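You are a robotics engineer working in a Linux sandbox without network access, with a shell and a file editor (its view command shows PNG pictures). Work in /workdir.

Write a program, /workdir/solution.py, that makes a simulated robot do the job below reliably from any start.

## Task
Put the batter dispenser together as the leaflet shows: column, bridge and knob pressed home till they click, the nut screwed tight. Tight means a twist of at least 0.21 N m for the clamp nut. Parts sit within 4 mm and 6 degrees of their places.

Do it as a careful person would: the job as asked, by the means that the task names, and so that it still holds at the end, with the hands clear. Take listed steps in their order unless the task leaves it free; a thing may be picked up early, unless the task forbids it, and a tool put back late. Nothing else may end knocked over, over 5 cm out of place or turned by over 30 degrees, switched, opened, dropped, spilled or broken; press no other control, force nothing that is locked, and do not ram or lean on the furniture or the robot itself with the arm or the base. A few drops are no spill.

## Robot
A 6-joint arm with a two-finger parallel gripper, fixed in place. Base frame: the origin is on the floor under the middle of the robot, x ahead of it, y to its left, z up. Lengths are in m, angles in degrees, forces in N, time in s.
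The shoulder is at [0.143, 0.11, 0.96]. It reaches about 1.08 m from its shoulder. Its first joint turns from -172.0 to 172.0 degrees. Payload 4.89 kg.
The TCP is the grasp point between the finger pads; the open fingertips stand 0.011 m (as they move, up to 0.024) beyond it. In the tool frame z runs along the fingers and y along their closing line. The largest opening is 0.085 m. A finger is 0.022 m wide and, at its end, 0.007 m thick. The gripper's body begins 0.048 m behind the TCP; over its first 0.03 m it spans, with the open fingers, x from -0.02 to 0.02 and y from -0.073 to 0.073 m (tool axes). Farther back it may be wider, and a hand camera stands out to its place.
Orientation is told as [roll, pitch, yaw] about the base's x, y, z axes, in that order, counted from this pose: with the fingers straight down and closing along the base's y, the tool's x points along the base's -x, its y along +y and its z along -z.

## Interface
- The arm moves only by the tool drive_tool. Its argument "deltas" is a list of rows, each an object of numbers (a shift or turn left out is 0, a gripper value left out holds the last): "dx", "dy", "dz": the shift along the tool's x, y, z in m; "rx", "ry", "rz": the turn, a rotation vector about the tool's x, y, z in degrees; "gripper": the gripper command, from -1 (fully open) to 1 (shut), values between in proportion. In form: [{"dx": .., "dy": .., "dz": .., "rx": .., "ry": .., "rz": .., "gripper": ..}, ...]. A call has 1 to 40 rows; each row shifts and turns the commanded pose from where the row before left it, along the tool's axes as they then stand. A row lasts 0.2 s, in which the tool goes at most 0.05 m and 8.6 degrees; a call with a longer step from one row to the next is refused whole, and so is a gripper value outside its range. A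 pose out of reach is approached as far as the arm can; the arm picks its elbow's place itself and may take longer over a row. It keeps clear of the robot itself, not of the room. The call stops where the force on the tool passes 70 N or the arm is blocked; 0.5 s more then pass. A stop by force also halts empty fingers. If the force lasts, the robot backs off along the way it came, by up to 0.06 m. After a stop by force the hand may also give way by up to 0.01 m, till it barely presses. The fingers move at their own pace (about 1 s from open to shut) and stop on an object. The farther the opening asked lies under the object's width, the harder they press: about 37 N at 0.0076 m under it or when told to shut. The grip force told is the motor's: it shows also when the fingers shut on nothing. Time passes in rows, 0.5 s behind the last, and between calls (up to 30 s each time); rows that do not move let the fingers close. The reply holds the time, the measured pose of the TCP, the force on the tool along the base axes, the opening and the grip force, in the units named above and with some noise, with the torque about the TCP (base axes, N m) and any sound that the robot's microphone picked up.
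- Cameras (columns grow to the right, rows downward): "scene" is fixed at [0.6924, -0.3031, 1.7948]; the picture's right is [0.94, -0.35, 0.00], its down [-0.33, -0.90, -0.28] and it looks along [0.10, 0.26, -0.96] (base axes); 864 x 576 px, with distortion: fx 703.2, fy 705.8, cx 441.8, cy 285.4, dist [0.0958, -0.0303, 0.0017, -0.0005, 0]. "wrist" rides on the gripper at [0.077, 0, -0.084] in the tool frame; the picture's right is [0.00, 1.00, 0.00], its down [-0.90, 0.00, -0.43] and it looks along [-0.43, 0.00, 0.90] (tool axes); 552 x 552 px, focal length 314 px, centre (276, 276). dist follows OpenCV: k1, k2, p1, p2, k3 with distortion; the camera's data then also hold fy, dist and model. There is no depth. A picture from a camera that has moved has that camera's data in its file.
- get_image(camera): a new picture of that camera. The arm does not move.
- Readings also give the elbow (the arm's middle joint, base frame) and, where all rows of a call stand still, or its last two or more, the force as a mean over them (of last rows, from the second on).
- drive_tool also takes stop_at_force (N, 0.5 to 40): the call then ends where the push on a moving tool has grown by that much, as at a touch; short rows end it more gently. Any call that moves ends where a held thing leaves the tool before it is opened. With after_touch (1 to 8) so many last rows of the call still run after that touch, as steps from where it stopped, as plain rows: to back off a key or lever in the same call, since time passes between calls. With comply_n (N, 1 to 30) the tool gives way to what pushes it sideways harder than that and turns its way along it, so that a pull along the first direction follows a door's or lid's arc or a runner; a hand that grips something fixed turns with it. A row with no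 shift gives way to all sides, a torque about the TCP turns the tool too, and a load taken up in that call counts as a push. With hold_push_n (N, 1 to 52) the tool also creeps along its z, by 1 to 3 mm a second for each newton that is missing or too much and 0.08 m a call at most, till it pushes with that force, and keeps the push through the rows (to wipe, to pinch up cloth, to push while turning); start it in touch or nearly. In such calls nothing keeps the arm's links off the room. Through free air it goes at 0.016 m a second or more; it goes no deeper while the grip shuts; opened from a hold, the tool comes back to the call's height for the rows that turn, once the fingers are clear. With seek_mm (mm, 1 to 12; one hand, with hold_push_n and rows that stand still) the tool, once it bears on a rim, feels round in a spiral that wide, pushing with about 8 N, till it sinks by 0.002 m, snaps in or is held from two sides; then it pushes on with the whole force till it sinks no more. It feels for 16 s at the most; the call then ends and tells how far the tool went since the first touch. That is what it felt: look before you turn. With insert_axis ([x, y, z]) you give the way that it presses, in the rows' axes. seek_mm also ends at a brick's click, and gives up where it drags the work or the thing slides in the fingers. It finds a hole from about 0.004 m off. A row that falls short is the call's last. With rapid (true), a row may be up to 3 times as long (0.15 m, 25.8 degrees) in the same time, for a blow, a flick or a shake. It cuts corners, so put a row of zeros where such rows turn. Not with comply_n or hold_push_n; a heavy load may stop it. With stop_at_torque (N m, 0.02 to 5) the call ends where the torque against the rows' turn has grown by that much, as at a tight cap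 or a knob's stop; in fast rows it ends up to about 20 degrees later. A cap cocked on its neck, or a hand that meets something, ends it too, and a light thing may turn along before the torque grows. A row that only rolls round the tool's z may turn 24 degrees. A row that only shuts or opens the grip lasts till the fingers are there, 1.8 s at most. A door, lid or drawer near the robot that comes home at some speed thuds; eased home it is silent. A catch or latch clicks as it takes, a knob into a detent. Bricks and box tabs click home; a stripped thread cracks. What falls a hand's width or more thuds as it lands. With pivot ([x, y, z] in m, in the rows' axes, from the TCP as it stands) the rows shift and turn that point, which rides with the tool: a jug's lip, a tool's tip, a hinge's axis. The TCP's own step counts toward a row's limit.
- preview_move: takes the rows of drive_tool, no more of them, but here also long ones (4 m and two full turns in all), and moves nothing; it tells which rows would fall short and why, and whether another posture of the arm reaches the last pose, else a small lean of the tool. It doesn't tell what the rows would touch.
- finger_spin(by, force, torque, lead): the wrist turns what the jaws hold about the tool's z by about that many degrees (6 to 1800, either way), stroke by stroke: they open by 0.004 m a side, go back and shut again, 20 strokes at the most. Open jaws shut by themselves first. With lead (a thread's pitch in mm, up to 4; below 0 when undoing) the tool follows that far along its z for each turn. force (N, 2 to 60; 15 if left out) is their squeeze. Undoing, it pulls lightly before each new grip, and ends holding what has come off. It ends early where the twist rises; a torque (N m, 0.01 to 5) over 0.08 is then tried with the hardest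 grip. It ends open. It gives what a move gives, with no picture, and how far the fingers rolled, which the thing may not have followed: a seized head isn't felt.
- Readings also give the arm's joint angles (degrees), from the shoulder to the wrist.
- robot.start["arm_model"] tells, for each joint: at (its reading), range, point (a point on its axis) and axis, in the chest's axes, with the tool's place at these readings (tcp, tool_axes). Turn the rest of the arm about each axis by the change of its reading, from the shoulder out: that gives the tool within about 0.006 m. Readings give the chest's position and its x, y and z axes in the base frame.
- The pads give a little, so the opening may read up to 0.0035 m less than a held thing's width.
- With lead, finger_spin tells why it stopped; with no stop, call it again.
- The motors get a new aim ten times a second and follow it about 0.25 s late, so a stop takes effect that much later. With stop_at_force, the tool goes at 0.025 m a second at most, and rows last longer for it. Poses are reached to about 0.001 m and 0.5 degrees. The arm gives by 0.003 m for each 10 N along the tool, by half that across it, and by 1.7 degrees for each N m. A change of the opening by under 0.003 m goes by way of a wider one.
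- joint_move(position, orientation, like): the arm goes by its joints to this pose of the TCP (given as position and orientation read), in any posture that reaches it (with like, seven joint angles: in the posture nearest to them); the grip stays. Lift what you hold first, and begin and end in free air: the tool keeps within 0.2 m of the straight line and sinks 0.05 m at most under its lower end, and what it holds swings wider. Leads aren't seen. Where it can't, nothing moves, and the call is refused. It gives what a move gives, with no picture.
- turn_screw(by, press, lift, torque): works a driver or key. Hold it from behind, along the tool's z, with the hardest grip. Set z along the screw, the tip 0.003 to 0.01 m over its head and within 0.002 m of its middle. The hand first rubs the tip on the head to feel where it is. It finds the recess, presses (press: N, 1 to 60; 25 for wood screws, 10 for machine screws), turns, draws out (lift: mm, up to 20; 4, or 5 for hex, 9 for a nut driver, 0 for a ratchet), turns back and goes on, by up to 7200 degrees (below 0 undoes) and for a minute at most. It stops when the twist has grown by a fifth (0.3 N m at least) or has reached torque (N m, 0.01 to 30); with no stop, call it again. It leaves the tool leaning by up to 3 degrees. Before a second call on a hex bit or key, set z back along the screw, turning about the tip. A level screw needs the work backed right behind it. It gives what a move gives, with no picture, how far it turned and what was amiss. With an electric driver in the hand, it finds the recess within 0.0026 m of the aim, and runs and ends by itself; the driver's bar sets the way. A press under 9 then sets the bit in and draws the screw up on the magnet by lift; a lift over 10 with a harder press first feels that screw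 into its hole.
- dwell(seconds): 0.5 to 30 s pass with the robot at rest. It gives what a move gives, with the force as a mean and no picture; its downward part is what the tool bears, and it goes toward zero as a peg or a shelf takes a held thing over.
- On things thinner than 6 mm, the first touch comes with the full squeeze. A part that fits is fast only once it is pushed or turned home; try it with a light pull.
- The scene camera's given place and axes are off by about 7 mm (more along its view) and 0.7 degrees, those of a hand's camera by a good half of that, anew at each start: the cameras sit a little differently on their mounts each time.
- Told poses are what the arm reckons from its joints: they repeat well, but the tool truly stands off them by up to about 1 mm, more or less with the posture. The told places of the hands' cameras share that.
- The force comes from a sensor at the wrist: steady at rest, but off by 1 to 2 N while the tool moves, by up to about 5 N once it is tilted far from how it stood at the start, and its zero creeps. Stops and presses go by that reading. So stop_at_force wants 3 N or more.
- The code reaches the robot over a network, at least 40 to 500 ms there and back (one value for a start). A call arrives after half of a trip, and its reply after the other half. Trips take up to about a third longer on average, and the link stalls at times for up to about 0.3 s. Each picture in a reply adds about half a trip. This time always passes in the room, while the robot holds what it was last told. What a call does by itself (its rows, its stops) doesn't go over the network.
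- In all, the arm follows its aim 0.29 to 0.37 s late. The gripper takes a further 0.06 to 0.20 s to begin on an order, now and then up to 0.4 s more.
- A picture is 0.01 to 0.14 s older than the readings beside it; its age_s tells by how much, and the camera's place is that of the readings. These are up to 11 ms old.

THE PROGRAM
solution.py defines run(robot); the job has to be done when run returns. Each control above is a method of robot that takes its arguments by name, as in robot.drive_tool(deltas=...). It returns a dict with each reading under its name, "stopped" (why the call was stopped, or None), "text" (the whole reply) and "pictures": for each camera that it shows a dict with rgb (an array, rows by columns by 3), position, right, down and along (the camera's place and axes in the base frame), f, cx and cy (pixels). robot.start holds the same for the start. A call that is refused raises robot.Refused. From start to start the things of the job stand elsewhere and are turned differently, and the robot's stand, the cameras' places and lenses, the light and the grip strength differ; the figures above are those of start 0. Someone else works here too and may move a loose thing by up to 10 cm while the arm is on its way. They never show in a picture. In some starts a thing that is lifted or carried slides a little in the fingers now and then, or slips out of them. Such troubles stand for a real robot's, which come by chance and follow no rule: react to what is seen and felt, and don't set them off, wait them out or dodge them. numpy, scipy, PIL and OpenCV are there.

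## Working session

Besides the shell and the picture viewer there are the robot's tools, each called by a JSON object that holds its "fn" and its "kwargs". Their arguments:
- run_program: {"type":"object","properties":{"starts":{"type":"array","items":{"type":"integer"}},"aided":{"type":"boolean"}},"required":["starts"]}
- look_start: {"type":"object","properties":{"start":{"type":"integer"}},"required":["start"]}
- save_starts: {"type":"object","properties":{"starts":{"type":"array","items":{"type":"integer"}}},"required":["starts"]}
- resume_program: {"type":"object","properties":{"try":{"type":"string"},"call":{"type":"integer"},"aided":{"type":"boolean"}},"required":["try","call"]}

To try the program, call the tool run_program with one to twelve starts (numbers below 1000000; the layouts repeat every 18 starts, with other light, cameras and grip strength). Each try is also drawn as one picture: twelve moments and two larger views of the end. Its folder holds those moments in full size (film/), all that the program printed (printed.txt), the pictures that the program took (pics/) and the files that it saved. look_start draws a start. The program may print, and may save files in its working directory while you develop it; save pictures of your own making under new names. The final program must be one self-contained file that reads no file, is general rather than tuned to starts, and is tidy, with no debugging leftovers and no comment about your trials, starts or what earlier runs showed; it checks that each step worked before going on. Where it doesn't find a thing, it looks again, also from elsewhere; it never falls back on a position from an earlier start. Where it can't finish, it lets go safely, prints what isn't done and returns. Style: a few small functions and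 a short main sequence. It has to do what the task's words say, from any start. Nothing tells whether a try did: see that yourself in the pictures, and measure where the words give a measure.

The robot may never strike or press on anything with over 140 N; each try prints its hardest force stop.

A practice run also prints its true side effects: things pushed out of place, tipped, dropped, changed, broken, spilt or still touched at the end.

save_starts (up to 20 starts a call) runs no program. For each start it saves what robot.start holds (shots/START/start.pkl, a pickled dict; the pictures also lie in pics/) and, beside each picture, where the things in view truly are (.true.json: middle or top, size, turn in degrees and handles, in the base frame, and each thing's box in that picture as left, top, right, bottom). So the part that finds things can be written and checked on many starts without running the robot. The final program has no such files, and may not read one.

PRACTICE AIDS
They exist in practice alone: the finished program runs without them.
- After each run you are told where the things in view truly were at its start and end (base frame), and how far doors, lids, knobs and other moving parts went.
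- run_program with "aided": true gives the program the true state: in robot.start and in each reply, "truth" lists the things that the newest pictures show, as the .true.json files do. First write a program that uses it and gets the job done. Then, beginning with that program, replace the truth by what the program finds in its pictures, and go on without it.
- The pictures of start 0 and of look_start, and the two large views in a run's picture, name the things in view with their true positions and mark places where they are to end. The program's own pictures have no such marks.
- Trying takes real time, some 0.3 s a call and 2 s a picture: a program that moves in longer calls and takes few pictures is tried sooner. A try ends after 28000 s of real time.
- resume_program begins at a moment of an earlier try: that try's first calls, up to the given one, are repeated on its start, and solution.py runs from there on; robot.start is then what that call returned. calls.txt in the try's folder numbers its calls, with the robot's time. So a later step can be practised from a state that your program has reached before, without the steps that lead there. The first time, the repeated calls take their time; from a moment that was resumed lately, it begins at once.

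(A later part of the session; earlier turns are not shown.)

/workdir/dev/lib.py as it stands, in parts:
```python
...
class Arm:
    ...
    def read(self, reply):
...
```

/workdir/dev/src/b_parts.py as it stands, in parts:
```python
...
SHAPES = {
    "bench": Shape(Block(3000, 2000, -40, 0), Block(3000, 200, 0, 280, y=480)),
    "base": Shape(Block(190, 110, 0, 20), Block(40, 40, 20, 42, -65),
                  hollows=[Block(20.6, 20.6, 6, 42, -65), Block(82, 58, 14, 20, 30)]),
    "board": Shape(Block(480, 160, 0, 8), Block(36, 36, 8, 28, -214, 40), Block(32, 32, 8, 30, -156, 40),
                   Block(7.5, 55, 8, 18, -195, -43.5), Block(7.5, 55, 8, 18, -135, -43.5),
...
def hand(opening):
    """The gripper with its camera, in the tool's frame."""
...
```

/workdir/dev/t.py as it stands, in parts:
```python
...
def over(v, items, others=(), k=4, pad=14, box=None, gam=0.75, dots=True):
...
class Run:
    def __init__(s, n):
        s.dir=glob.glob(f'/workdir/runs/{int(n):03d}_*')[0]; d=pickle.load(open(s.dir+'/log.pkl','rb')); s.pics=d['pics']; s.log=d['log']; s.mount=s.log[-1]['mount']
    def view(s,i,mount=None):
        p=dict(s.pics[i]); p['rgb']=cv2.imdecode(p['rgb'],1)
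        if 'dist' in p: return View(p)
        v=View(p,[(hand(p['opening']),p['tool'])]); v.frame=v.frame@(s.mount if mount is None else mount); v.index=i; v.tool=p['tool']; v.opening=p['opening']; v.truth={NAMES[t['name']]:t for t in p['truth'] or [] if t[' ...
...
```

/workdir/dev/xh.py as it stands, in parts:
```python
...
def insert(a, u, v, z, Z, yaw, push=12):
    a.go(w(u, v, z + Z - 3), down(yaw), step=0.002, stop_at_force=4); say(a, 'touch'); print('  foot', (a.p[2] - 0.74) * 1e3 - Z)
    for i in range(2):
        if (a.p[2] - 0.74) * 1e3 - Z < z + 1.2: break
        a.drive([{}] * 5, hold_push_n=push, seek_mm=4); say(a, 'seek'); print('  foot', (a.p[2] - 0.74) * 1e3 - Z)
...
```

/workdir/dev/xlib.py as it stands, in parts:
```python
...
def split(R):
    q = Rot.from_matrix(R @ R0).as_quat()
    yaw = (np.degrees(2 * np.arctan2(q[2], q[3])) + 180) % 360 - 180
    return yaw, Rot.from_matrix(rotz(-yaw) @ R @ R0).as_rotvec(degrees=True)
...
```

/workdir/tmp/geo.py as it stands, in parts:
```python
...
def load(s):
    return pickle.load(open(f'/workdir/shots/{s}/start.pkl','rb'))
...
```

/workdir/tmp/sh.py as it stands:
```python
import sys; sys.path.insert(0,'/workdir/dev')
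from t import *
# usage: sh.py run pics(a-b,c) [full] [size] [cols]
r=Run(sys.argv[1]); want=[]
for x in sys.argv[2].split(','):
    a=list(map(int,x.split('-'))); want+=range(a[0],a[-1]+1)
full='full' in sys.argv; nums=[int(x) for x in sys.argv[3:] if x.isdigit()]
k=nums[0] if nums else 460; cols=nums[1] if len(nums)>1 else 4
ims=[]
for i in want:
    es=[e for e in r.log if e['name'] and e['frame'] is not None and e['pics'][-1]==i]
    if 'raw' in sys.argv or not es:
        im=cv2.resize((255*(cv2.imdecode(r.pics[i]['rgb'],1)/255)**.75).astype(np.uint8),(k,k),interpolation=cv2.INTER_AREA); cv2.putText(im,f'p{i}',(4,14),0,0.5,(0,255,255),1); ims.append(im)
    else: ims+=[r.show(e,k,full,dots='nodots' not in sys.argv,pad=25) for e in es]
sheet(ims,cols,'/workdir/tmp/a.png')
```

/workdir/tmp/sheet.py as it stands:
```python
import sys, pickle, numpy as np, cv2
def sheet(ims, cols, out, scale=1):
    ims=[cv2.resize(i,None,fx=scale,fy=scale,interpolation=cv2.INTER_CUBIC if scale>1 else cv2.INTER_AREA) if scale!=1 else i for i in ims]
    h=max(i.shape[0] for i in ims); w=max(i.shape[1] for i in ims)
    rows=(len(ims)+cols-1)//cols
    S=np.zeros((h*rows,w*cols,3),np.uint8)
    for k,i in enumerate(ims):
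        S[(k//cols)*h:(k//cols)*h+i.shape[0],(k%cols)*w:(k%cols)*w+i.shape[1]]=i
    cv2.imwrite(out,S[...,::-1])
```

```bash
cd /workdir; for d in $(ls -d runs/* | tail -3); do echo $d; grep -v '^$' $d/printed.txt | grep -v '^\.\.\.' | grep -v ' shut \| turned ' | cut -c1-150; done
```

```text
runs/017_start10
[0 #0 p-1] seen base 0.83  
[38 #12 p5] mount [ 1.1 -1.9  6.0  3.6 -1.7  2.1] [1003.4   73.0  739.5    0.0    0.0  -45.1]
[38 #12 p5] mount [ 0.8 -2.1  6.1  3.2 -0.8  1.8] [1003.4   73.0  739.5    0.0    0.0  -45.0]
[38 #12 p5] mount [ 0.8  0.0  2.3  4.2 -0.6  1.0] [1002.8   72.9  743.7    0.1   -0.1  -45.0]
[38 #12 p5] seen base 0.68 [-0.8 -1.1  3.2  0.0  0.0  0.5] 
[38 #12 p5] seen board 0.65 [ 1.1 -0.8 -0.1  0.0  0.0  0.1] err [-0.6  0.8  3.6] tilt 0/0
[56 #18 p8] seen bridge 0.77  err [-0.2  2.0  4.1] tilt 0/0
[56 #18 p8] seen column 0.65  err [-0.6  1.2  3.6] tilt 0/0
[56 #18 p8] seen grate 0.55  err [-2.3  2.1  4.2] tilt 0/0
[56 #18 p8] seen hopper 0.55  err [-3.8  3.5  4.4] tilt 0/0
[56 #18 p8] seen pan 0.52  err [-3.0  1.5  3.0] tilt 0/0
[56 #18 p8] seen rod 0.64  err [-0.6  1.8  4.0] tilt 0/0
[56 #18 p8] seen arm 0.7  err [-2.0  1.8  4.4] tilt 1/0
[56 #18 p8] seen knob 0.83  err [-1.4  2.3  3.8] tilt 0/0
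[56 #18 p8] seen nut 0.59  err [-1.8  2.9  3.7] tilt 0/0
[56 #18 p8] seen spring 0.73  err [-0.2  1.8  3.6] tilt 0/0
[92 #21 p9] seen pan 0.59 [ 2.8  1.8 -0.2  0.0  0.0  0.1] err [0.2 0.9 2.8] tilt 0/0
[101 #25 p9] grip pan 56 20.5 [ 0.3 -0.2 -0.4 -0.3 -0.1 -0.2]
[113 #29 p11] held pan 0.46 [-0.3  0.3 -0.1 -0.1 -2.7 -0.6] err [-0.9  0.8  3.3] tilt 3/0
[113 #29 p11] guide base 0.57 [0.4 0.8] 
[118 #32 p11] touch [ 0.5 -0.7  4.3] F [ 0.9 -2.3 -3.5] M [-20.0 -15.0  13.0] o 56 stop
[136 #33 p11] seek [ 1.4 -2.9 -2.7] F [2.3 7.3 7.1] M [-9.0  3.0  5.0] o 56 
[142 #36 p12] seen pan 0.63 [ 0.1  0.6 -0.1  0.0  0.0  0.2] err [-1.7  2.5  3.1] tilt 0/0
[142 #36 p12] placed pan True True [ 0.1  0.6 -0.1  0.0  0.0  0.2] clicks 0
[151 #39 p13] seen grate 0.44 [ 0.2  1.7 -0.2  0.0  0.0 -0.1] err [-0.9  3.1  3.9] tilt 0/0
[160 #43 p13] grip grate 48 21.0 [-0.3  0.3 -0.1 -0.1  0.1 -0.3]
[166 #47 p15] held grate 0.52 [0.2 0.1 0.1 0.1 0.8 0.3] err [-2.2  2.5  3.7] tilt 1/0
[166 #47 p15] guide pan 0.33 [ 0.4 -0.4] err [-1.7  3.0  3.1] tilt 0/0
[173 #50 p15] touch [-0.2 -0.5  0.9] F [ 0.1  0.4 -0.1] M [-11.0  -2.0   1.0] o 48 stop
[177 #53 p16] seen grate 0.73 [-0.2  0.1 -0.1  0.0  0.0 -0.5] err [-1.8  3.7  3.1] tilt 0/0
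[177 #53 p16] placed grate True True [-0.2  0.1 -0.1  0.0  0.0 -0.5] clicks 0
[186 #56 p17] seen column 0.68 [-0.1  0.1 -0.1  0.0  0.0  2.1] err [-0.6  1.4  3.5] tilt 0/0
[195 #60 p17] grip column 20 21.0 [-0.6  0.2  0.0 -0.3 -0.2  0.0]
[203 #64 p19] held column 0.44 [ 0.2 -0.1  0.0 -0.3  0.3  0.1] err [0.2 1.6 3.0] tilt 0/1
[203 #64 p19] guide base 0.76 [ 0.3 -0.8] 
[211 #67 p19] HEARD snap
[211 #67 p19] touch [ 0.8 -1.3  0.4] F [ 2.4 -0.3 -1.5] M [-8.0  1.0  0.0] o 20 stop
[216 #70 p20] seen column 0.7 [ 0.2 -0.7 -0.1  0.0  0.0 -0.3] err [-0.9  1.6  3.1] tilt 0/0
[216 #70 p20] placed column True True [ 0.2 -0.7 -0.1  0.0  0.0 -0.3] clicks 1
st recent call last):
  File "solution.py", line 911, in run
    try: _run(Spy(robot))
         ~~~~^^^^^^^^^^^^
  File "solution.py", line 844, in run
    place(arm, name, pick(arm, name))
                     ~~~~^^^^^^^^^^^
  File "solution.py", line 689, in pick
    tool, turn = approach(arm, name)
                 ~~~~~~~~^^^^^^^^^^^
  File "solution.py", line 677, in approach
    tool, turn = plan(arm, name)
                 ~~~~^^^^^^^^^^^
  File "solution.py", line 654, in plan
    raise Trouble(f"there is no way to grip the {name}")
<run_path>.Trouble: there is no way to grip the arm
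[218 #71 p20] cpu 51.64
runs/017_start5
[0 #0 p-1] seen base 0.81  
[40 #12 p5] mount [ 6.3 -3.4  2.0  3.1  2.8  0.1] [755.5 106.3 740.0   0.0   0.0 -45.1]
[40 #12 p5] mount [ 6.2 -3.3  1.9  3.4  3.2 -0.3] [755.4 106.3 739.9   0.0   0.0 -45.0]
[40 #12 p5] mount [ 7.1 -3.0  1.7  4.1  0.8 -1.4] [755.5 106.4 740.4  -0.1  -0.3 -45.0]
[40 #12 p5] seen base 0.8 [-9.0  1.9  0.1  0.0  0.0  0.7] 
[40 #12 p5] seen board 0.5 [-0.0 -1.0 -0.5  0.0  0.0 -0.3] err [-1.9 -0.1 -0.1] tilt 0/0
[56 #18 p8] seen bridge 0.69  err [-2.0 -0.5  0.8] tilt 0/0
[56 #18 p8] seen column 0.7  err [-1.1 -0.0  0.0] tilt 0/0
[56 #18 p8] seen grate 0.79  err [-1.1 -0.3  0.1] tilt 0/0
[56 #18 p8] seen hopper 0.63  err [-2.5  0.9  1.2] tilt 0/0
[56 #18 p8] seen pan 0.59  err [-2.0  0.0 -0.2] tilt 0/0
[56 #18 p8] seen rod 0.6  err [-1.9  0.0  0.3] tilt 0/0
[56 #18 p8] seen arm 0.82  err [-0.9  0.0 -0.2] tilt 0/0
[56 #18 p8] seen knob 0.64  err [-1.4 -0.6  0.2] tilt 0/0
[56 #18 p8] seen nut 0.7  err [-2.0 -0.6 -0.2] tilt 0/0
[56 #18 p8] seen spring 0.69  err [-1.3 -1.9 -0.0] tilt 0/0
[94 #21 p9] seen pan 0.59 [-0.5  3.2  0.1  0.0  0.0 -0.5] err [-0.1  2.7 -0.1] tilt 0/0
[101 #25 p9] grip pan 56 41.0 [-0.7 -0.1 -0.2 -0.0  0.2  0.1]
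[108 #29 p11] held pan 0.6 [ 0.2  0.3  0.1 -0.2  0.2 -0.1] err [-1.6  1.3  0.3] tilt 0/0
[108 #29 p11] guide base 0.77 [-0.1 -0.4] 
[112 #32 p11] touch [-0.2  0.2  4.8] F [-1.3  0.7  0.7] M [  0.0 -15.0   3.0] o 56 stop
[130 #33 p11] seek [-0.9 -0.2 -1.1] F [-9.7  7.5  6.5] M [  5.0 -13.0  24.0] o 56 
[135 #36 p12] seen pan 0.6 [ 0.3 -0.4 -0.1  0.0  0.0  0.6] err [0.5 0.5 0.0] tilt 0/0
[135 #36 p12] placed pan True True [ 0.3 -0.4 -0.1  0.0  0.0  0.6] clicks 0
[143 #39 p13] seen grate 0.81 [ 0.4  1.1 -0.4  0.0  0.0 -0.2] err [ 0.0  0.2 -0.3] tilt 0/0
[151 #43 p13] grip grate 48 40.5 [-0.2 -0.6  0.6  0.1 -0.3  0.0]
[157 #47 p15] held grate 0.8 [-0.4 -0.1 -0.2  0.1 -0.2 -0.0] err [ 0.2 -0.2 -0.7] tilt 0/0
[157 #47 p15] guide pan 0.51 [-0.9  0.5] err [0.3 1.5 0.0] tilt 0/0
[161 #50 p15] touch [-0.9  0.3 12.7] F [-0.3  0.1  0.0] M [-4.0 -3.0  3.0] o 48 stop
[166 #51 p15] STOP stopped in row 5: it sank and bears again, or is held from two sides; the commanded pose is now the measured one
[166 #51 p15] seek [-0.3 -1.3 -1.0] F [-0.6 -0.8  1.2] M [15.0 -6.0  2.0] o 48 stop
[170 #54 p16] seen grate 0.72 [-1.1 -1.0 -0.0  0.0  0.0 -0.4] err [-0.2  0.6  0.1] tilt 0/0
[170 #54 p16] placed grate True True [-1.1 -1.0 -0.0  0.0  0.0 -0.4] clicks 0
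[178 #57 p17] seen column 0.69 [-0.2  0.3 -0.1  0.0  0.0  0.3] err [-1.0  0.3 -0.1] tilt 0/0
[185 #61 p17] grip column 20 41.6 [ 0.1 -0.3 -0.2  0.2 -0.2  0.3]
[192 #65 p19] held column 0.35 [ 0.5  0.6  0.0 -0.4 -0.3  0.2] err [-1.4  0.3 20.2] tilt 0/0
[192 #65 p19] guide base 0.79 [-0.2 -0.1] 
[198 #68 p19] touch [ 0.3 -0.1 21.1] F [-1.4  0.9  0.9] M [ 3.0 -5.0  2.0] o 20 stop
[200 #69 p19] HEARD snap
[200 #69 p19] STOP stopped in row 5: it sank and bears again, or is held from two sides; the commanded pose is now the measured one
[200 #69 p19] seek [-0.4 -0.2 20.0] F [-1.0 -0.2  1.8] M [12.0 -1.0  0.0] o 20 stop
[205 #70 p19] STOP stopped in row 5: it sank and bears again, or is held from two sides; the commanded pose is now the measured one
[205 #70 p19] seek [ 0.4 -0.3 20.0] F [ 1.1  1.2 -2.5] M [-8.0 -2.0 -3.0] o 20 stop
[215 #71 p19] HEARD pop
[215 #71 p19] STOP stopped in row 5: it sank and bears again, or is held from two sides; the commanded pose is now the measured one
[215 #71 p19] seek [ 0.1  0.4 19.6] F [-1.6  0.9  0.7] M [ 1.0 -6.0 -1.0] o 20 stop
[218 #72 p19] HEARD snap
[218 #72 p19] push [ 0.1  0.6 19.7] F [-4.3  1.5  9.0] M [3.0 7.0 0.0] o 20 
[222 #75 p20] seen column 0.68 [-1.1 -0.1 -0.0  0.0  0.0 -0.0] err [-1.8 -0.2  0.1] tilt 0/0
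[222 #75 p20] placed column False True [-1.1 -0.1 -0.0  0.0  0.0 -0.0] clicks 1
[230 #78 p21] seen arm 0.83 [ 0.9  0.0  0.5 -0.2  0.2  0.2] err [-0.2 -0.5  0.3] tilt 0/0
[237 #82 p21] grip arm 32 41.9 [ 0.8  0.2 -0.4 -0.2  0.2 -0.1]
[244 #86 p23] held arm 0.76 [-1.3  0.0 -0.1  0.2 -0.1  0.1] err [0.2 0.2 1.0] tilt 0/0
[244 #86 p23] guide column 0.54 [0.3 0.4] err [-1.2 -0.2  0.1] tilt 0/0
[252 #89 p23] touch [ 1.0 -0.0  0.5] F [-0.4 -0.7 -1.5] M [  2.0 -17.0   2.0] o 32 stop
[256 #92 p24] seen arm 0.82 [ 0.4  0.8 -1.6 -0.4  1.6  0.8] err [-0.2  0.1 -0.5] tilt 2/2
[256 #92 p24] placed arm True True [ 0.4  0.8 -1.6 -0.4  1.6  0.8] clicks 1
[263 #95 p25] seen nut 0.51 [ 1.1  0.8 -0.0  0.0  0.0  0.0] err [-1.0  0.2 -0.2] tilt 0/0
[271 #99 p25] grip nut 28 41.7 [ 0.1  0.1  0.1 -0.3  0.3  0.0]
[279 #103 p27] held nut 0.39 [-0.6  0.8  0.0  0.0 -0.5  0.0] err [-0.5  1.1 -0.7] tilt 1/1
[279 #103 p27] guide column 0.39 [-0.3  0.4] err [-1.2  0.3  0.1] tilt 0/0
[283 #106 p27] touch [ 0.3  0.3 -0.2] F [-1.0 -0.5  0.6] M [ 11.0 -18.0   3.0] o 28 stop
[288 #109 p28] seen nut 0.65 [ 0.3 -0.2 -0.0  0.0  0.0 -0.0] err [-1.0  0.6 -0.1] tilt 0/0
[288 #109 p28] placed nut True True [ 0.3 -0.2 -0.0  0.0  0.0 -0.0] clicks 1
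[497 #189 p28] HEARD pop
[497 #189 p28] STOP stopped in row 10: the torque grew by the amount asked; the commanded pose is now the measured one
[503 #192 p28] HEARD snap
[504 #193 p28] HEARD pop
[504 #193 p28] STOP stopped in row 3: the torque grew by the amount asked; the commanded pose is now the measured one
[510 #197 p28] STOP stopped in row 4: the torque grew by the amount asked; the commanded pose is now the measured one
[514 #201 p28] STOP stopped in row 3: the torque grew by the amount asked; the commanded pose is now the measured one
[518 #204 p28] HEARD snap
[519 #205 p28] HEARD pop
[519 #205 p28] STOP stopped in row 3: the torque grew by the amount asked; the commanded pose is now the measured one
[522 #208 p28] HEARD snap
[524 #209 p28] HEARD pop
[524 #209 p28] STOP stopped in row 2: the torque grew by the amount asked; the commanded pose is now the measured one
[528 #213 p28] HEARD snap
[528 #213 p28] STOP stopped in row 3: the torque grew by the amount asked; the commanded pose is now the measured one
[534 #217 p28] HEARD pop
[534 #217 p28] STOP stopped in row 4: the torque grew by the amount asked; the commanded pose is now the measured one
[538 #221 p28] STOP stopped in row 3: the torque grew by the amount asked; the commanded pose is now the measured one
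[542 #224 p28] HEARD snap
[543 #225 p28] HEARD pop
[543 #225 p28] STOP stopped in row 3: the torque grew by the amount asked; the commanded pose is now the measured one
[547 #228 p28] HEARD snap
[548 #229 p28] HEARD pop
[548 #229 p28] STOP stopped in row 3: the torque grew by the amount asked; the commanded pose is now the measured one
[553 #234 p28] HEARD snap
[554 #235 p28] HEARD pop
[554 #235 p28] tighten [ 0.1 -0.2 30.1] F [-0.6  0.2 -0.6] M [ -7.0 -12.0  14.0] o 28 
[555 #236 p28] tighten [ 0.1 -0.2 30.1] F [-0.2 -1.4 -0.1] M [16.0 -4.0 17.0] o 28 
[556 #237 p28] tighten [ 0.1 -0.2 30.1] F [-0.3  0.3  0.3] M [-6.0 -3.0 20.0] o 28 
[557 #238 p28] tighten [ 0.1 -0.2 30.1] F [-1.5 -0.6 -0.4] M [  8.0 -21.0  26.0] o 28 
[558 #239 p28] tighten [ 0.1 -0.1 30.1] F [-1.5 -0.5 -0.6] M [  1.0 -21.0  29.0] o 28 
[560 #240 p28] tighten [ 0.1 -0.1 30.1] F [-1.2 -0.8  0.4] M [  7.0 -15.0  37.0] o 28 
[574 #245 p28] HEARD snap
[574 #245 p28] press [-0.3  0.7 24.1] F [-0.7 -0.9  1.0] M [ 11.0 -11.0   3.0] o 0 stop
[583 #249 p29] seen hopper 0.5 [-0.1  0.6  0.5  0.0  0.0  0.4] err [-2.0  1.5  1.6] tilt 0/0
[590 #253 p29] grip hopper 4 38.6 [-0.2  0.0 -0.4 -0.3  0.0 -0.0]
[597 #257 p31] held hopper 0.52 [ 0.4  0.9  0.1  0.1 -0.3  0.1] err [-2.0  1.6  1.9] tilt 0/0
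[597 #257 p31] guide arm 0.35 [-0.6 -0.5] err [ 1.0  1.2 -1.4] tilt 2/0
[604 #260 p31] touch [ 0.1  0.9 23.6] F [-1.7 -0.6 -1.9] M [ 19.0 -24.0   3.0] o 4 stop
[610 #261 p31] STOP stopped in row 5: it sank and bears again, or is held from two sides; the commanded pose is now the measured one
[610 #261 p31] seek [-0.8 -1.3  1.6] F [-1.6 -1.2  1.3] M [ 11.0 -25.0   2.0] o 4 stop
[614 #264 p32] seen hopper 0.45 [ 0.5 -1.2 -0.2  0.0  0.0 -1.6] err [0.3 1.2 0.4] tilt 0/0
[614 #264 p32] placed hopper True True [ 0.5 -1.2 -0.2  0.0  0.0 -1.6] clicks 1
[620 #267 p33] seen rod 0.61 [ 1.4  0.9 -0.0  0.0  0.0  0.0] err [-0.2 -0.3  0.2] tilt 0/0
[628 #271 p33] grip rod 12 41.6 [-0.0  0.3  0.5 -0.2  0.0 -0.4]
[635 #275 p35] held rod 0.64 [-0.2  0.4 -0.0  0.1  0.7 -0.0] err [-0.7 -0.1 -0.2] tilt 1/0
[635 #275 p35] guide hopper 0.53 [ 0.3 -0.8] err [-0.1  0.4  0.4] tilt 0/0
[650 #279 p35] touch [ 1.3  0.0 -0.3] F [-1.4 -0.4  1.2] M [ 15.0 -13.0   2.0] o 12 stop
[654 #282 p36] seen rod 0.66 [-0.2 -0.4  0.0  0.0  0.0  0.0] err [-0.5 -0.1  0.2] tilt 0/0
[654 #282 p36] placed rod True True [-0.2 -0.4  0.0  0.0  0.0  0.0] clicks 1
[661 #285 p37] seen spring 0.63 [ 0.9  2.0 -0.1  0.0  0.0  0.0] err [-0.4  0.1 -0.1] tilt 0/0
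[668 #289 p37] grip spring 20 41.8 [ 0.4  0.2 -0.2 -0.0 -0.3 -0.4]
[677 #293 p39] held spring 0.35 [-0.3  0.5  0.0 -0.0 -0.8 -0.0] err [-0.4 -0.6  0.4] tilt 1/0
[677 #293 p39] guide rod 0.58 [-0.4  0.8] err [-0.2  0.7  0.2] tilt 0/0
[690 #297 p39] touch [-0.4 -0.8 -0.3] F [-1.1 -0.9  0.5] M [ 12.0 -17.0   2.0] o 19 stop
[694 #300 p40] seen spring 0.55 [ 1.5 -0.4 -0.0  0.0  0.0  0.0] err [0.2 2.2 0.1] tilt 0/0
[694 #300 p40] placed spring True True [ 1.5 -0.4 -0.0  0.0  0.0  0.0] clicks 1
[702 #303 p41] seen bridge 0.76 [0.1 1.3 0.0 0.0 0.0 0.4] err [-1.0  0.4  0.8] tilt 0/0
[710 #307 p41] grip bridge 26 41.8 [-0.1  0.6 -0.6  0.0  0.3 -0.4]
[717 #310 p42] HEARD thud
[717 #310 p42] STOP stopped in row 20: the held thing left the tool; the commanded pose is now the measured one
^
  File "solution.py", line 844, in run
    place(arm, name, pick(arm, name))
    ~~~~~^^^^^^^^^^^^^^^^^^^^^^^^^^^^
  File "solution.py", line 758, in place
    arm.travel(pose(z=part.entry + HOVER) @ seat_of(arm, name, turn) @ inv(arm.in_hand))
    ~~~~~~~~~~^^^^^^^^^^^^^^^^^^^^^^^^^^^^^^^^^^^^^^^^^^^^^^^^^^^^^^^^^^^^^^^^^^^^^^^^^^
  File "solution.py", line 480, in travel
    raise Trouble(f"the arm was stopped on its way: {self.reply['stopped']}")
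<run_path>.Trouble: the arm was stopped on its way: stopped in row 20: the held thing left the tool; the commanded pose is now the measured one
[717 #310 p42] cpu 60.55
runs/017_start7
[0 #0 p-1] seen base 0.76  
[38 #12 p5] mount [-5.0  0.4  6.9  2.1  2.0 -2.7] [792.8  70.7 740.0   0.0   0.0 -45.2]
[38 #12 p5] mount [-5.2  0.4  6.7  2.1  2.8 -3.6] [792.7  70.8 740.0   0.0   0.0 -45.1]
[38 #12 p5] mount [-5.4  0.3  6.7  2.1  3.4 -2.6] [792.7  70.7 740.2  -0.2  -0.3 -45.2]
[38 #12 p5] seen base 0.8 [ 5.4 -1.1 -0.1  0.0  0.0  0.8] 
[38 #12 p5] seen board 0.52 [-0.4 -0.7 -0.1  0.0  0.0  0.1] err [-0.3  0.2  0.1] tilt 0/0
[54 #18 p8] seen bridge 0.7  err [ 0.6 -0.4  1.1] tilt 0/0
[54 #18 p8] seen column 0.68  err [ 1.0 -1.0  0.0] tilt 0/0
[54 #18 p8] seen grate 0.68  err [ 0.1 -0.7  0.4] tilt 0/0
[54 #18 p8] seen hopper 0.61  err [-0.1  0.7  0.7] tilt 0/0
[54 #18 p8] seen pan 0.64  err [ 0.4 -0.1  0.4] tilt 0/0
[54 #18 p8] seen rod 0.56  err [ 0.8 -1.0  0.3] tilt 0/0
[54 #18 p8] seen arm 0.48  err [ 81.5 366.2   0.5] tilt 7/9
[54 #18 p8] seen knob 0.89  err [ 0.9 -0.4  0.2] tilt 0/0
[54 #18 p8] seen nut 0.57  err [ 1.4 -0.8  0.2] tilt 0/0
[54 #18 p8] seen spring 0.45  err [-224.3  684.4    0.1] tilt 0/0
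[92 #21 p9] seen pan 0.57 [ 1.5  0.0 -0.0  0.0  0.0 -0.5] err [ 1.5 -1.2  0.3] tilt 0/0
[100 #25 p9] grip pan 56 39.8 [ 0.9  0.4 -0.7  0.2 -0.0 -0.2]
[106 #29 p11] held pan 0.58 [-0.4 -0.3  0.1 -0.0 -1.0 -0.1] err [ 1.4 -0.2  1.2] tilt 1/0
[106 #29 p11] guide base 0.7 [0.2 0.2] 
[110 #32 p11] touch [ 0.9 -0.2  2.2] F [ 1.0 -0.9 -0.2] M [-4.0 -1.0  4.0] o 56 stop
[127 #33 p11] seek [ 1.5 -1.2  0.0] F [-8.5  0.3  9.8] M [ -3.0  10.0 -99.0] o 56 
[132 #36 p12] seen pan 0.63 [ 0.7 -0.1 -0.0  0.0  0.0  0.4] err [ 1.2  0.0 -0.1] tilt 0/0
[132 #36 p12] placed pan True True [ 0.7 -0.1 -0.0  0.0  0.0  0.4] clicks 0
[141 #39 p13] seen grate 0.79 [ 0.6  0.8 -0.5  0.0  0.0 -0.1] err [ 1.0 -0.5 -0.1] tilt 0/0
[149 #43 p13] grip grate 48 40.5 [-0.3 -0.6 -0.1  0.1  0.0  0.1]
[154 #47 p15] held grate 0.68 [-0.1 -0.1  0.2 -0.0  0.4  0.0] err [ 0.9 -0.6 -0.1] tilt 1/0
[154 #47 p15] guide pan 0.6 [ 0.1 -0.5] err [ 0.9 -0.4 -0.1] tilt 0/0
[160 #50 p15] touch [-0.1  0.1  0.2] F [0.5 0.7 1.3] M [-10.0  10.0   1.0] o 48 stop
[164 #53 p16] seen grate 0.74 [-0.8  0.2 -0.0  0.0  0.0  0.3] err [ 0.5 -0.7 -0.1] tilt 0/0
[164 #53 p16] placed grate True True [-0.8  0.2 -0.0  0.0  0.0  0.3] clicks 0
[171 #56 p17] seen column 0.7 [-0.3  0.4 -0.0  0.0  0.0 -0.2] err [ 1.1 -0.5 -0.0] tilt 0/0
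[178 #60 p17] grip column 20 41.1 [ 0.1 -0.0  0.1  0.0 -0.1  0.2]
[185 #64 p19] held column 0.63 [-0.8  0.1  0.1 -0.1  0.2 -0.0] err [ 1.6 -0.1 -0.2] tilt 0/0
[185 #64 p19] guide base 0.68 [-0.1  0.0] 
[190 #67 p19] touch [ 0.0  0.9 33.8] F [ 0.5  0.4 -1.1] M [-6.0  7.0  1.0] o 20 stop
[194 #68 p19] HEARD snap
[194 #68 p19] STOP stopped in row 5: it sank and bears again, or is held from two sides; the commanded pose is now the measured one
[194 #68 p19] seek [ 0.4 -1.7  0.1] F [0.0 0.9 0.5] M [-11.0  11.0   1.0] o 20 stop
[198 #71 p20] seen column 0.64 [ 0.9 -0.2 -0.0  0.0  0.0  0.8] err [ 1.6 -0.8 -0.1] tilt 0/0
[198 #71 p20] placed column True True [ 0.9 -0.2 -0.0  0.0  0.0  0.8] clicks 1
[206 #74 p21] seen arm 0.08 [  0.1 -11.7  -5.6  -1.7  -2.4  -7.7] err [ 75.2 356.0  -3.8] tilt 9/9
[219 #80 p24] seen bridge 0.82  err [ 0.6 -0.5  1.1] tilt 0/0
[219 #80 p24] seen hopper 0.61  err [-0.5  0.9  1.1] tilt 0/0
[219 #80 p24] seen rod 0.63  err [ 1.0 -1.1  0.5] tilt 0/0
[219 #80 p24] seen arm 0.92  err [-0.3 -0.3  1.4] tilt 9/9
[219 #80 p24] seen knob 0.91  err [ 0.9 -0.1  0.3] tilt 0/0
[219 #80 p24] seen nut 0.59  err [ 0.4 -0.7  0.2] tilt 0/0
[219 #80 p24] seen spring 0.22  err [-230.8  685.8    0.1] tilt 0/0
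[219 #80 p24] seen spring 0.6  err [ 0.8 -0.3  0.2] tilt 0/0
[244 #82 p25] seen arm 0.91 [ 0.6  0.1 -0.5 -0.1 -0.2 -0.2] err [ 0.4 -0.5  1.1] tilt 9/9
[251 #86 p25] grip arm 32 40.9 [-0.0  0.5  0.0 -0.3  0.0  0.2]
[259 #90 p27] held arm 0.77 [-0.0  0.1  0.1  0.3 -0.2  0.0] err [ 1.5 -0.2  1.1] tilt 0/1
[259 #90 p27] guide column 0.61 [-0.3 -0.0] err [ 1.3 -0.6 -0.1] tilt 0/0
[267 #93 p27] touch [-0.5  0.4  0.8] F [-0.1  0.5 -1.5] M [-4.0  5.0  2.0] o 32 stop
[271 #96 p28] seen arm 0.77 [-0.2 -0.2 -1.7  0.2  1.4 -0.1] err [ 1.0 -0.8 -0.8] tilt 1/2
[271 #96 p28] placed arm True True [-0.2 -0.2 -1.7  0.2  1.4 -0.1] clicks 1
[279 #99 p29] seen nut 0.39 [ 1.4  0.4 -0.1  0.0  0.0  0.0] err [ 1.8 -0.3  0.1] tilt 0/0
[292 #105 p32] seen bridge 0.82  err [ 0.7 -0.4  1.1] tilt 0/0
[292 #105 p32] seen hopper 0.62  err [0.0 1.1 1.5] tilt 0/0
[292 #105 p32] seen rod 0.75  err [ 1.0 -0.3  0.9] tilt 0/0
[292 #105 p32] seen knob 0.92  err [ 0.8 -0.2  0.4] tilt 0/0
[292 #105 p32] seen nut 0.62  err [ 0.6 -0.6  0.1] tilt 0/0
[292 #105 p32] seen spring 0.66  err [ 1.0 -0.2  0.1] tilt 0/0
[298 #107 p33] seen nut 0.37 [ 0.8  0.2 -0.1  0.0  0.0  0.0] err [ 1.5 -0.4  0.1] tilt 0/0
[311 #113 p36] seen bridge 0.83  err [ 0.7 -0.3  1.1] tilt 0/0
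[311 #113 p36] seen hopper 0.64  err [0.1 1.1 1.9] tilt 0/0
[311 #113 p36] seen rod 0.71  err [ 1.0 -0.5  1.2] tilt 0/0
[311 #113 p36] seen knob 0.9  err [ 1.0 -0.1  0.4] tilt 0/0
[311 #113 p36] seen nut 0.64  err [ 0.6 -0.4  0.1] tilt 0/0
[311 #113 p36] seen spring 0.64  err [ 1.1 -0.1  0.2] tilt 0/0
[317 #115 p37] seen nut 0.41 [ 1.0 -0.1 -0.1  0.0  0.0  0.0] err [ 1.6 -0.5  0.0] tilt 0/0
[324 #119 p37] grip nut 28 41.0 [-0.1  0.4 -0.4  0.1  0.2 -0.2]
[332 #123 p39] held nut 0.4 [-0.6 -0.2  0.0  0.1  1.1 -0.0] err [ 1.2 -0.3  0.2] tilt 1/0
[332 #123 p39] guide column 0.5 [0.3 0.5] err [ 1.9 -0.5 -0.1] tilt 0/0
[336 #126 p39] touch [-0.2  0.3  0.3] F [0.2 0.4 0.2] M [-15.0   1.0   0.0] o 28 stop
[341 #129 p40] seen nut 0.7 [-0.0  0.3 -0.0  0.0  0.0 -0.0] err [ 1.7 -0.3 -0.3] tilt 0/0
[341 #129 p40] placed nut True True [-0.0  0.3 -0.0  0.0  0.0 -0.0] clicks 1
[544 #209 p40] HEARD pop
[544 #209 p40] STOP stopped in row 9: the torque grew by the amount asked; the commanded pose is now the measured one
[549 #212 p40] HEARD snap
[551 #213 p40] HEARD pop
[551 #213 p40] STOP stopped in row 3: the torque grew by the amount asked; the commanded pose is now the measured one
[555 #216 p40] HEARD snap
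[556 #217 p40] HEARD pop
[556 #217 p40] STOP stopped in row 3: the torque grew by the amount asked; the commanded pose is now the measured one
[560 #220 p40] HEARD snap
[560 #221 p40] HEARD pop
[560 #221 p40] STOP stopped in row 2: the torque grew by the amount asked; the commanded pose is now the measured one
[565 #225 p40] STOP stopped in row 3: the torque grew by the amount asked; the commanded pose is now the measured one
[570 #228 p40] HEARD snap
[571 #229 p40] STOP stopped in row 2: the torque grew by the amount asked; the commanded pose is now the measured one
[576 #233 p40] STOP stopped in row 3: the torque grew by the amount asked; the commanded pose is now the measured one
[581 #237 p40] STOP stopped in row 3: the torque grew by the amount asked; the commanded pose is now the measured one
[586 #241 p40] HEARD pop
[586 #241 p40] STOP stopped in row 3: the torque grew by the amount asked; the commanded pose is now the measured one
[590 #245 p40] STOP stopped in row 3: the torque grew by the amount asked; the commanded pose is now the measured one
[595 #249 p40] STOP stopped in row 3: the torque grew by the amount asked; the commanded pose is now the measured one
[601 #254 p40] HEARD snap
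[602 #255 p40] HEARD pop
[602 #255 p40] tighten [-0.2  0.5 29.6] F [-0.4  2.1  0.1] M [12.0 -2.0 11.0] o 28 
[603 #256 p40] tighten [-0.2  0.5 29.6] F [0.1 2.6 0.0] M [-10.0  -2.0  24.0] o 28 
[604 #257 p40] tighten [-0.2  0.4 29.6] F [-0.2  1.5 -0.3] M [-12.0  -5.0  25.0] o 28 
[605 #258 p40] tighten [-0.2  0.3 29.6] F [ 0.0  3.1 -0.1] M [-5.0 -2.0 31.0] o 28 
[620 #263 p40] HEARD snap
[620 #263 p40] press [ 0.1 -0.5 24.0] F [-0.2  0.7  1.0] M [-10.0  -4.0   1.0] o 0 stop
[628 #267 p41] seen hopper 0.51 [-0.1 -0.5  0.1  0.0  0.0  0.2] err [-0.3  1.0  2.0] tilt 0/0
[636 #271 p41] grip hopper 4 37.3 [ 0.8 -0.2 -0.5 -0.2 -0.3  0.2]
[642 #275 p43] held hopper 0.42 [-1.1 -0.0  0.0 -0.6 -0.1  0.0] err [-0.6  0.9  1.6] tilt 1/0
[642 #275 p43] guide arm 0.42 [-0.4  0.3] err [ 2.0  0.7 -1.8] tilt 1/0
[651 #278 p43] touch [-0.2  0.6  2.2] F [ 0.2  0.3 -1.7] M [ 3.0 -3.0  1.0] o 4 stop
[668 #279 p43] seek [1.8 1.7 1.3] F [-0.4 -3.1  5.8] M [-41.0 -17.0   2.0] o 4 
[670 #280 p43] HEARD pop
[673 #282 p44] seen hopper 0.32 [ 1.2 -0.1  0.0  0.0  0.0 -1.2] err [-4.1  0.0  2.4] tilt 0/1
[673 #282 p44] placed hopper True False [-0.0  0.0  0.0  0.0  0.0 -0.0] clicks 0
[682 #285 p44] HEARD snap
[682 #285 p44] press [ 0.3  0.2 23.9] F [-0.2  0.8  0.8] M [-10.0  -4.0   1.0] o 0 stop
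[690 #289 p45] seen rod 0.6 [ 0.9  0.6 -0.0  0.0  0.0  0.0] err [ 2.1 -0.7  1.2] tilt 0/0
[698 #293 p45] grip rod 12 41.2 [-0.0  0.2 -1.0 -0.2  0.1  0.3]
[705 #297 p47] held rod 0.57 [ 0.4 -0.4 -0.0  0.1  0.5  0.0] err [ 1.2 -0.0  1.9] tilt 0/0
[705 #297 p47] guide hopper 0.55 [-0.1 -0.0] err [-1.7  0.3  0.4] tilt 0/0
[719 #301 p47] touch [1.2 0.1 2.3] F [-0.2  0.8  1.2] M [-12.0   0.0   2.0] o 12 stop
[722 #302 p47] HEARD pop
[722 #302 p47] STOP stopped in row 5: it sank and bears again, or is held from two sides; the commanded pose is now the measured one
[722 #302 p47] seek [ 2.6 -1.8  0.0] F [-0.1  0.6 -0.2] M [-8.0  2.0  0.0] o 12 stop
[726 #305 p48] seen rod 0.45 [ 1.8 -0.7 -0.0  0.0  0.0 -0.0] err [-0.2  0.8  1.9] tilt 0/1
[726 #305 p48] placed rod True True [ 1.8 -0.7 -0.0  0.0  0.0 -0.0] clicks 0
[737 #308 p48] HEARD snap
[737 #308 p48] press [-0.4  0.9 23.9] F [-0.3  0.6  1.3] M [-12.0  -3.0   1.0] o 0 stop
[749 #312 p49] seen spring 0.65 [-0.0  0.0 -0.0  0.0  0.0  0.0] err [ 1.1 -0.1  0.1] tilt 0/0
[756 #316 p49] grip spring 19 40.7 [-0.1  0.3 -0.2 -0.2 -0.3  0.4]
[764 #320 p51] held spring 0.5 [-0.2  0.2  0.0  0.0 -0.1 -0.0] err [ 1.1 -0.2 -2.2] tilt 0/1
[764 #320 p51] guide rod 0.56 [-0.8  0.8] err [ 1.7 -1.0 -0.1] tilt 0/0
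[777 #324 p51] touch [-0.5  0.8 -1.9] F [0.2 0.6 0.8] M [-9.0  4.0  2.0] o 19 stop
[782 #327 p52] seen spring 0.51 [ 1.0 -0.0 -0.0  0.0  0.0 -0.0] err [ 2.6 -1.5 -0.1] tilt 0/0
[782 #327 p52] placed spring True True [ 1.0 -0.0 -0.0  0.0  0.0 -0.0] clicks 1
[788 #330 p53] seen bridge 0.76 [ 0.2  0.4 -0.0  0.0  0.0 -0.2] err [ 1.1 -0.2  1.1] tilt 0/0
[795 #334 p53] grip bridge 26 40.7 [0.0 0.6 0.7 0.1 0.3 0.0]
[803 #338 p55] held bridge 0.59 [-0.4  0.2 -0.1 -0.0 -1.0  0.1] err [ 1.0 -0.2  0.3] tilt 1/0
[803 #338 p55] guide rod 0.0 [0.0 0.0] err [ 1.7 -1.0 -0.1] tilt 0/0
[811 #341 p55] HEARD snap
[811 #341 p55] touch [-0.2  0.2  0.2] F [-0.2  0.8 -0.6] M [-25.0  -7.0   2.0] o 26 stop
[813 #342 p55] HEARD pop
[815 #344 p56] seen bridge 0.56 [ 2.1  0.5 -0.0  0.0  0.0 -0.8] err [-0.5  0.8  1.4] tilt 0/1
[815 #344 p56] placed bridge True True [ 2.1  0.5 -0.0  0.0  0.0 -0.8] clicks 1
[826 #347 p56] HEARD snap
[826 #347 p56] press [-0.9  0.4 24.1] F [0.0 0.8 0.7] M [-15.0  -2.0   2.0] o 0 stop
[838 #351 p57] seen knob 0.85 [ 0.0 -0.0  0.0  0.0  0.0  0.0] err [ 1.0 -0.1  0.5] tilt 0/0
[845 #355 p57] grip knob 30 40.7 [ 0.2 -0.1 -0.4  0.2 -0.5  0.0]
[854 #359 p59] held knob 0.69 [-0.1 -0.2 -0.1 -0.1  0.4  0.0] err [ 1.4 -0.1  0.3] tilt 0/1
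[854 #359 p59] guide rod 0.5 [-0.8  0.6] err [ 1.6  0.0 -0.1] tilt 0/0
[859 #362 p59] HEARD snap
[859 #362 p59] touch [-0.1 -0.2  1.1] F [ 0.4  0.6 -0.7] M [-11.0 -14.0   2.0] o 30 stop
[863 #365 p60] seen knob 0.71 [-0.4 -0.1  0.1  0.0  0.0 -0.0] err [ 1.3 -0.3  0.1] tilt 0/0
[863 #365 p60] placed knob True True [-0.4 -0.1  0.1  0.0  0.0 -0.0] clicks 3
[867 #366 p60] cpu 86.61
```

```bash
cd /workdir
grep ' shut \| turned ' runs/017_start7/printed.txt | sed -n '1,4p;33,48p' | cut -c1-110
cat > tmp/v3.py <<'E'
import sys; sys.path.insert(0,'/workdir/dev')
from t import *
class Run2(Run):
    def __init__(s,d): s.dir=glob.glob(f'/workdir/runs/{d}')[0]; x=pickle.load(open(s.dir+'/log.pkl','rb')); s.pics=x['pics']; s.log=x['log']; s.mount=s.log[-1]['mount']
r=Run2('017_start7')
es=[e for e in r.log if e['kind']=='seen' and e['name'] in('arm','spring')][:2]
ims=[]
for i in range(9):
    v=r.view(i); ims.append(over(v,[(SHAPES[e['name']],e['frame']) for e in es],k=0.68,box=(0,0,552,552)))
sheet(ims,5,'tmp/a.png')
E
python tmp/v3.py
python - <<'E'
p='/workdir/dev/t.py'; s=open(p).read()
s=s.replace("s.dir=glob.glob(f'/workdir/runs/{int(n):03d}_*')[0]","a=str(n).split('_'); s.dir=glob.glob(f'/workdir/runs/{int(a[0]):03d}_'+('start'+a[1] if len(a)>1 else '*'))[0]")
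open(p,'w').write(s)
E
```

```text
[349 #132 p40] shut 0 [-1.3  0.7 30.2] F [-4.7  2.9  1.4] M [-5.0  6.0 -1.0] o 27 
[354 #133 p40] turned [-0.7 -0.4 29.4] F [-5.9  3.0  0.9] M [-9.0 18.0  4.0] o 27 
[360 #136 p40] shut 1 [-0.6  1.8 30.0] F [-7.5  5.5  1.7] M [-3.0 16.0  0.0] o 28 
[364 #137 p40] turned [ 0.3 -1.8 29.6] F [-9.7  0.9  1.5] M [-15.0  22.0   6.0] o 27 
[511 #196 p40] shut 16 [-0.2  1.2 30.8] F [-7.5  4.4  1.4] M [-5.0 13.0 -1.0] o 28 
[514 #197 p40] turned [ 0.3 -1.5 30.0] F [-6.7  0.2  1.3] M [-10.0  -1.0   4.0] o 27 
[521 #200 p40] shut 17 [ 0.5  1.8 29.7] F [-6.3  3.8  1.3] M [-1.0  5.0  1.0] o 28 
[525 #201 p40] turned [ 0.3 -1.5 29.2] F [-3.6  0.8  0.9] M [-9.0 16.0  4.0] o 28 
[531 #204 p40] shut 18 [-0.5  0.8 30.5] F [-2.9  3.1  0.7] M [-2.0 15.0 -1.0] o 28 
[534 #205 p40] turned [-0.3 -0.4 29.7] F [-4.3  0.9  2.3] M [-8.0  0.0  5.0] o 28 
[541 #208 p40] shut 19 [-0.1  0.7 29.7] F [-6.4  3.7  1.3] M [-4.0  6.0 -1.0] o 28 
[544 #209 p40] turned [ 1.3 -0.4 29.5] F [0.4 0.0 0.1] M [-14.0 -12.0  -4.0] o 27 stop
[549 #212 p40] shut 20 [-0.5  0.5 29.8] F [-3.2  2.4  0.1] M [-10.0  -6.0   0.0] o 28 
[551 #213 p40] turned [-0.0 -0.2 29.5] F [0.1 0.6 0.1] M [-6.0 -3.0 -6.0] o 27 stop
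[555 #216 p40] shut 21 [-0.5  0.5 29.5] F [-0.7  3.6  0.1] M [-9.0 -6.0 -1.0] o 28 
[556 #217 p40] turned [-0.1 -0.2 29.8] F [-1.1  1.7  0.5] M [ -5.0   1.0 -11.0] o 28 stop
[560 #220 p40] shut 22 [-0.6  0.1 29.8] F [-3.5  3.2 -0.1] M [-5.0 -5.0 -2.0] o 28 
[560 #221 p40] turned [-0.5 -0.1 29.7] F [0.0 1.7 0.0] M [ -2.0 -13.0  -7.0] o 27 stop
[564 #224 p40] shut 23 [-0.5 -0.0 29.9] F [ 0.0  0.7 -0.3] M [-11.0   1.0   0.0] o 28 
[565 #225 p40] turned [-0.0  0.4 29.8] F [-0.7  1.8  0.1] M [-14.0   1.0 -10.0] o 27 stop
```

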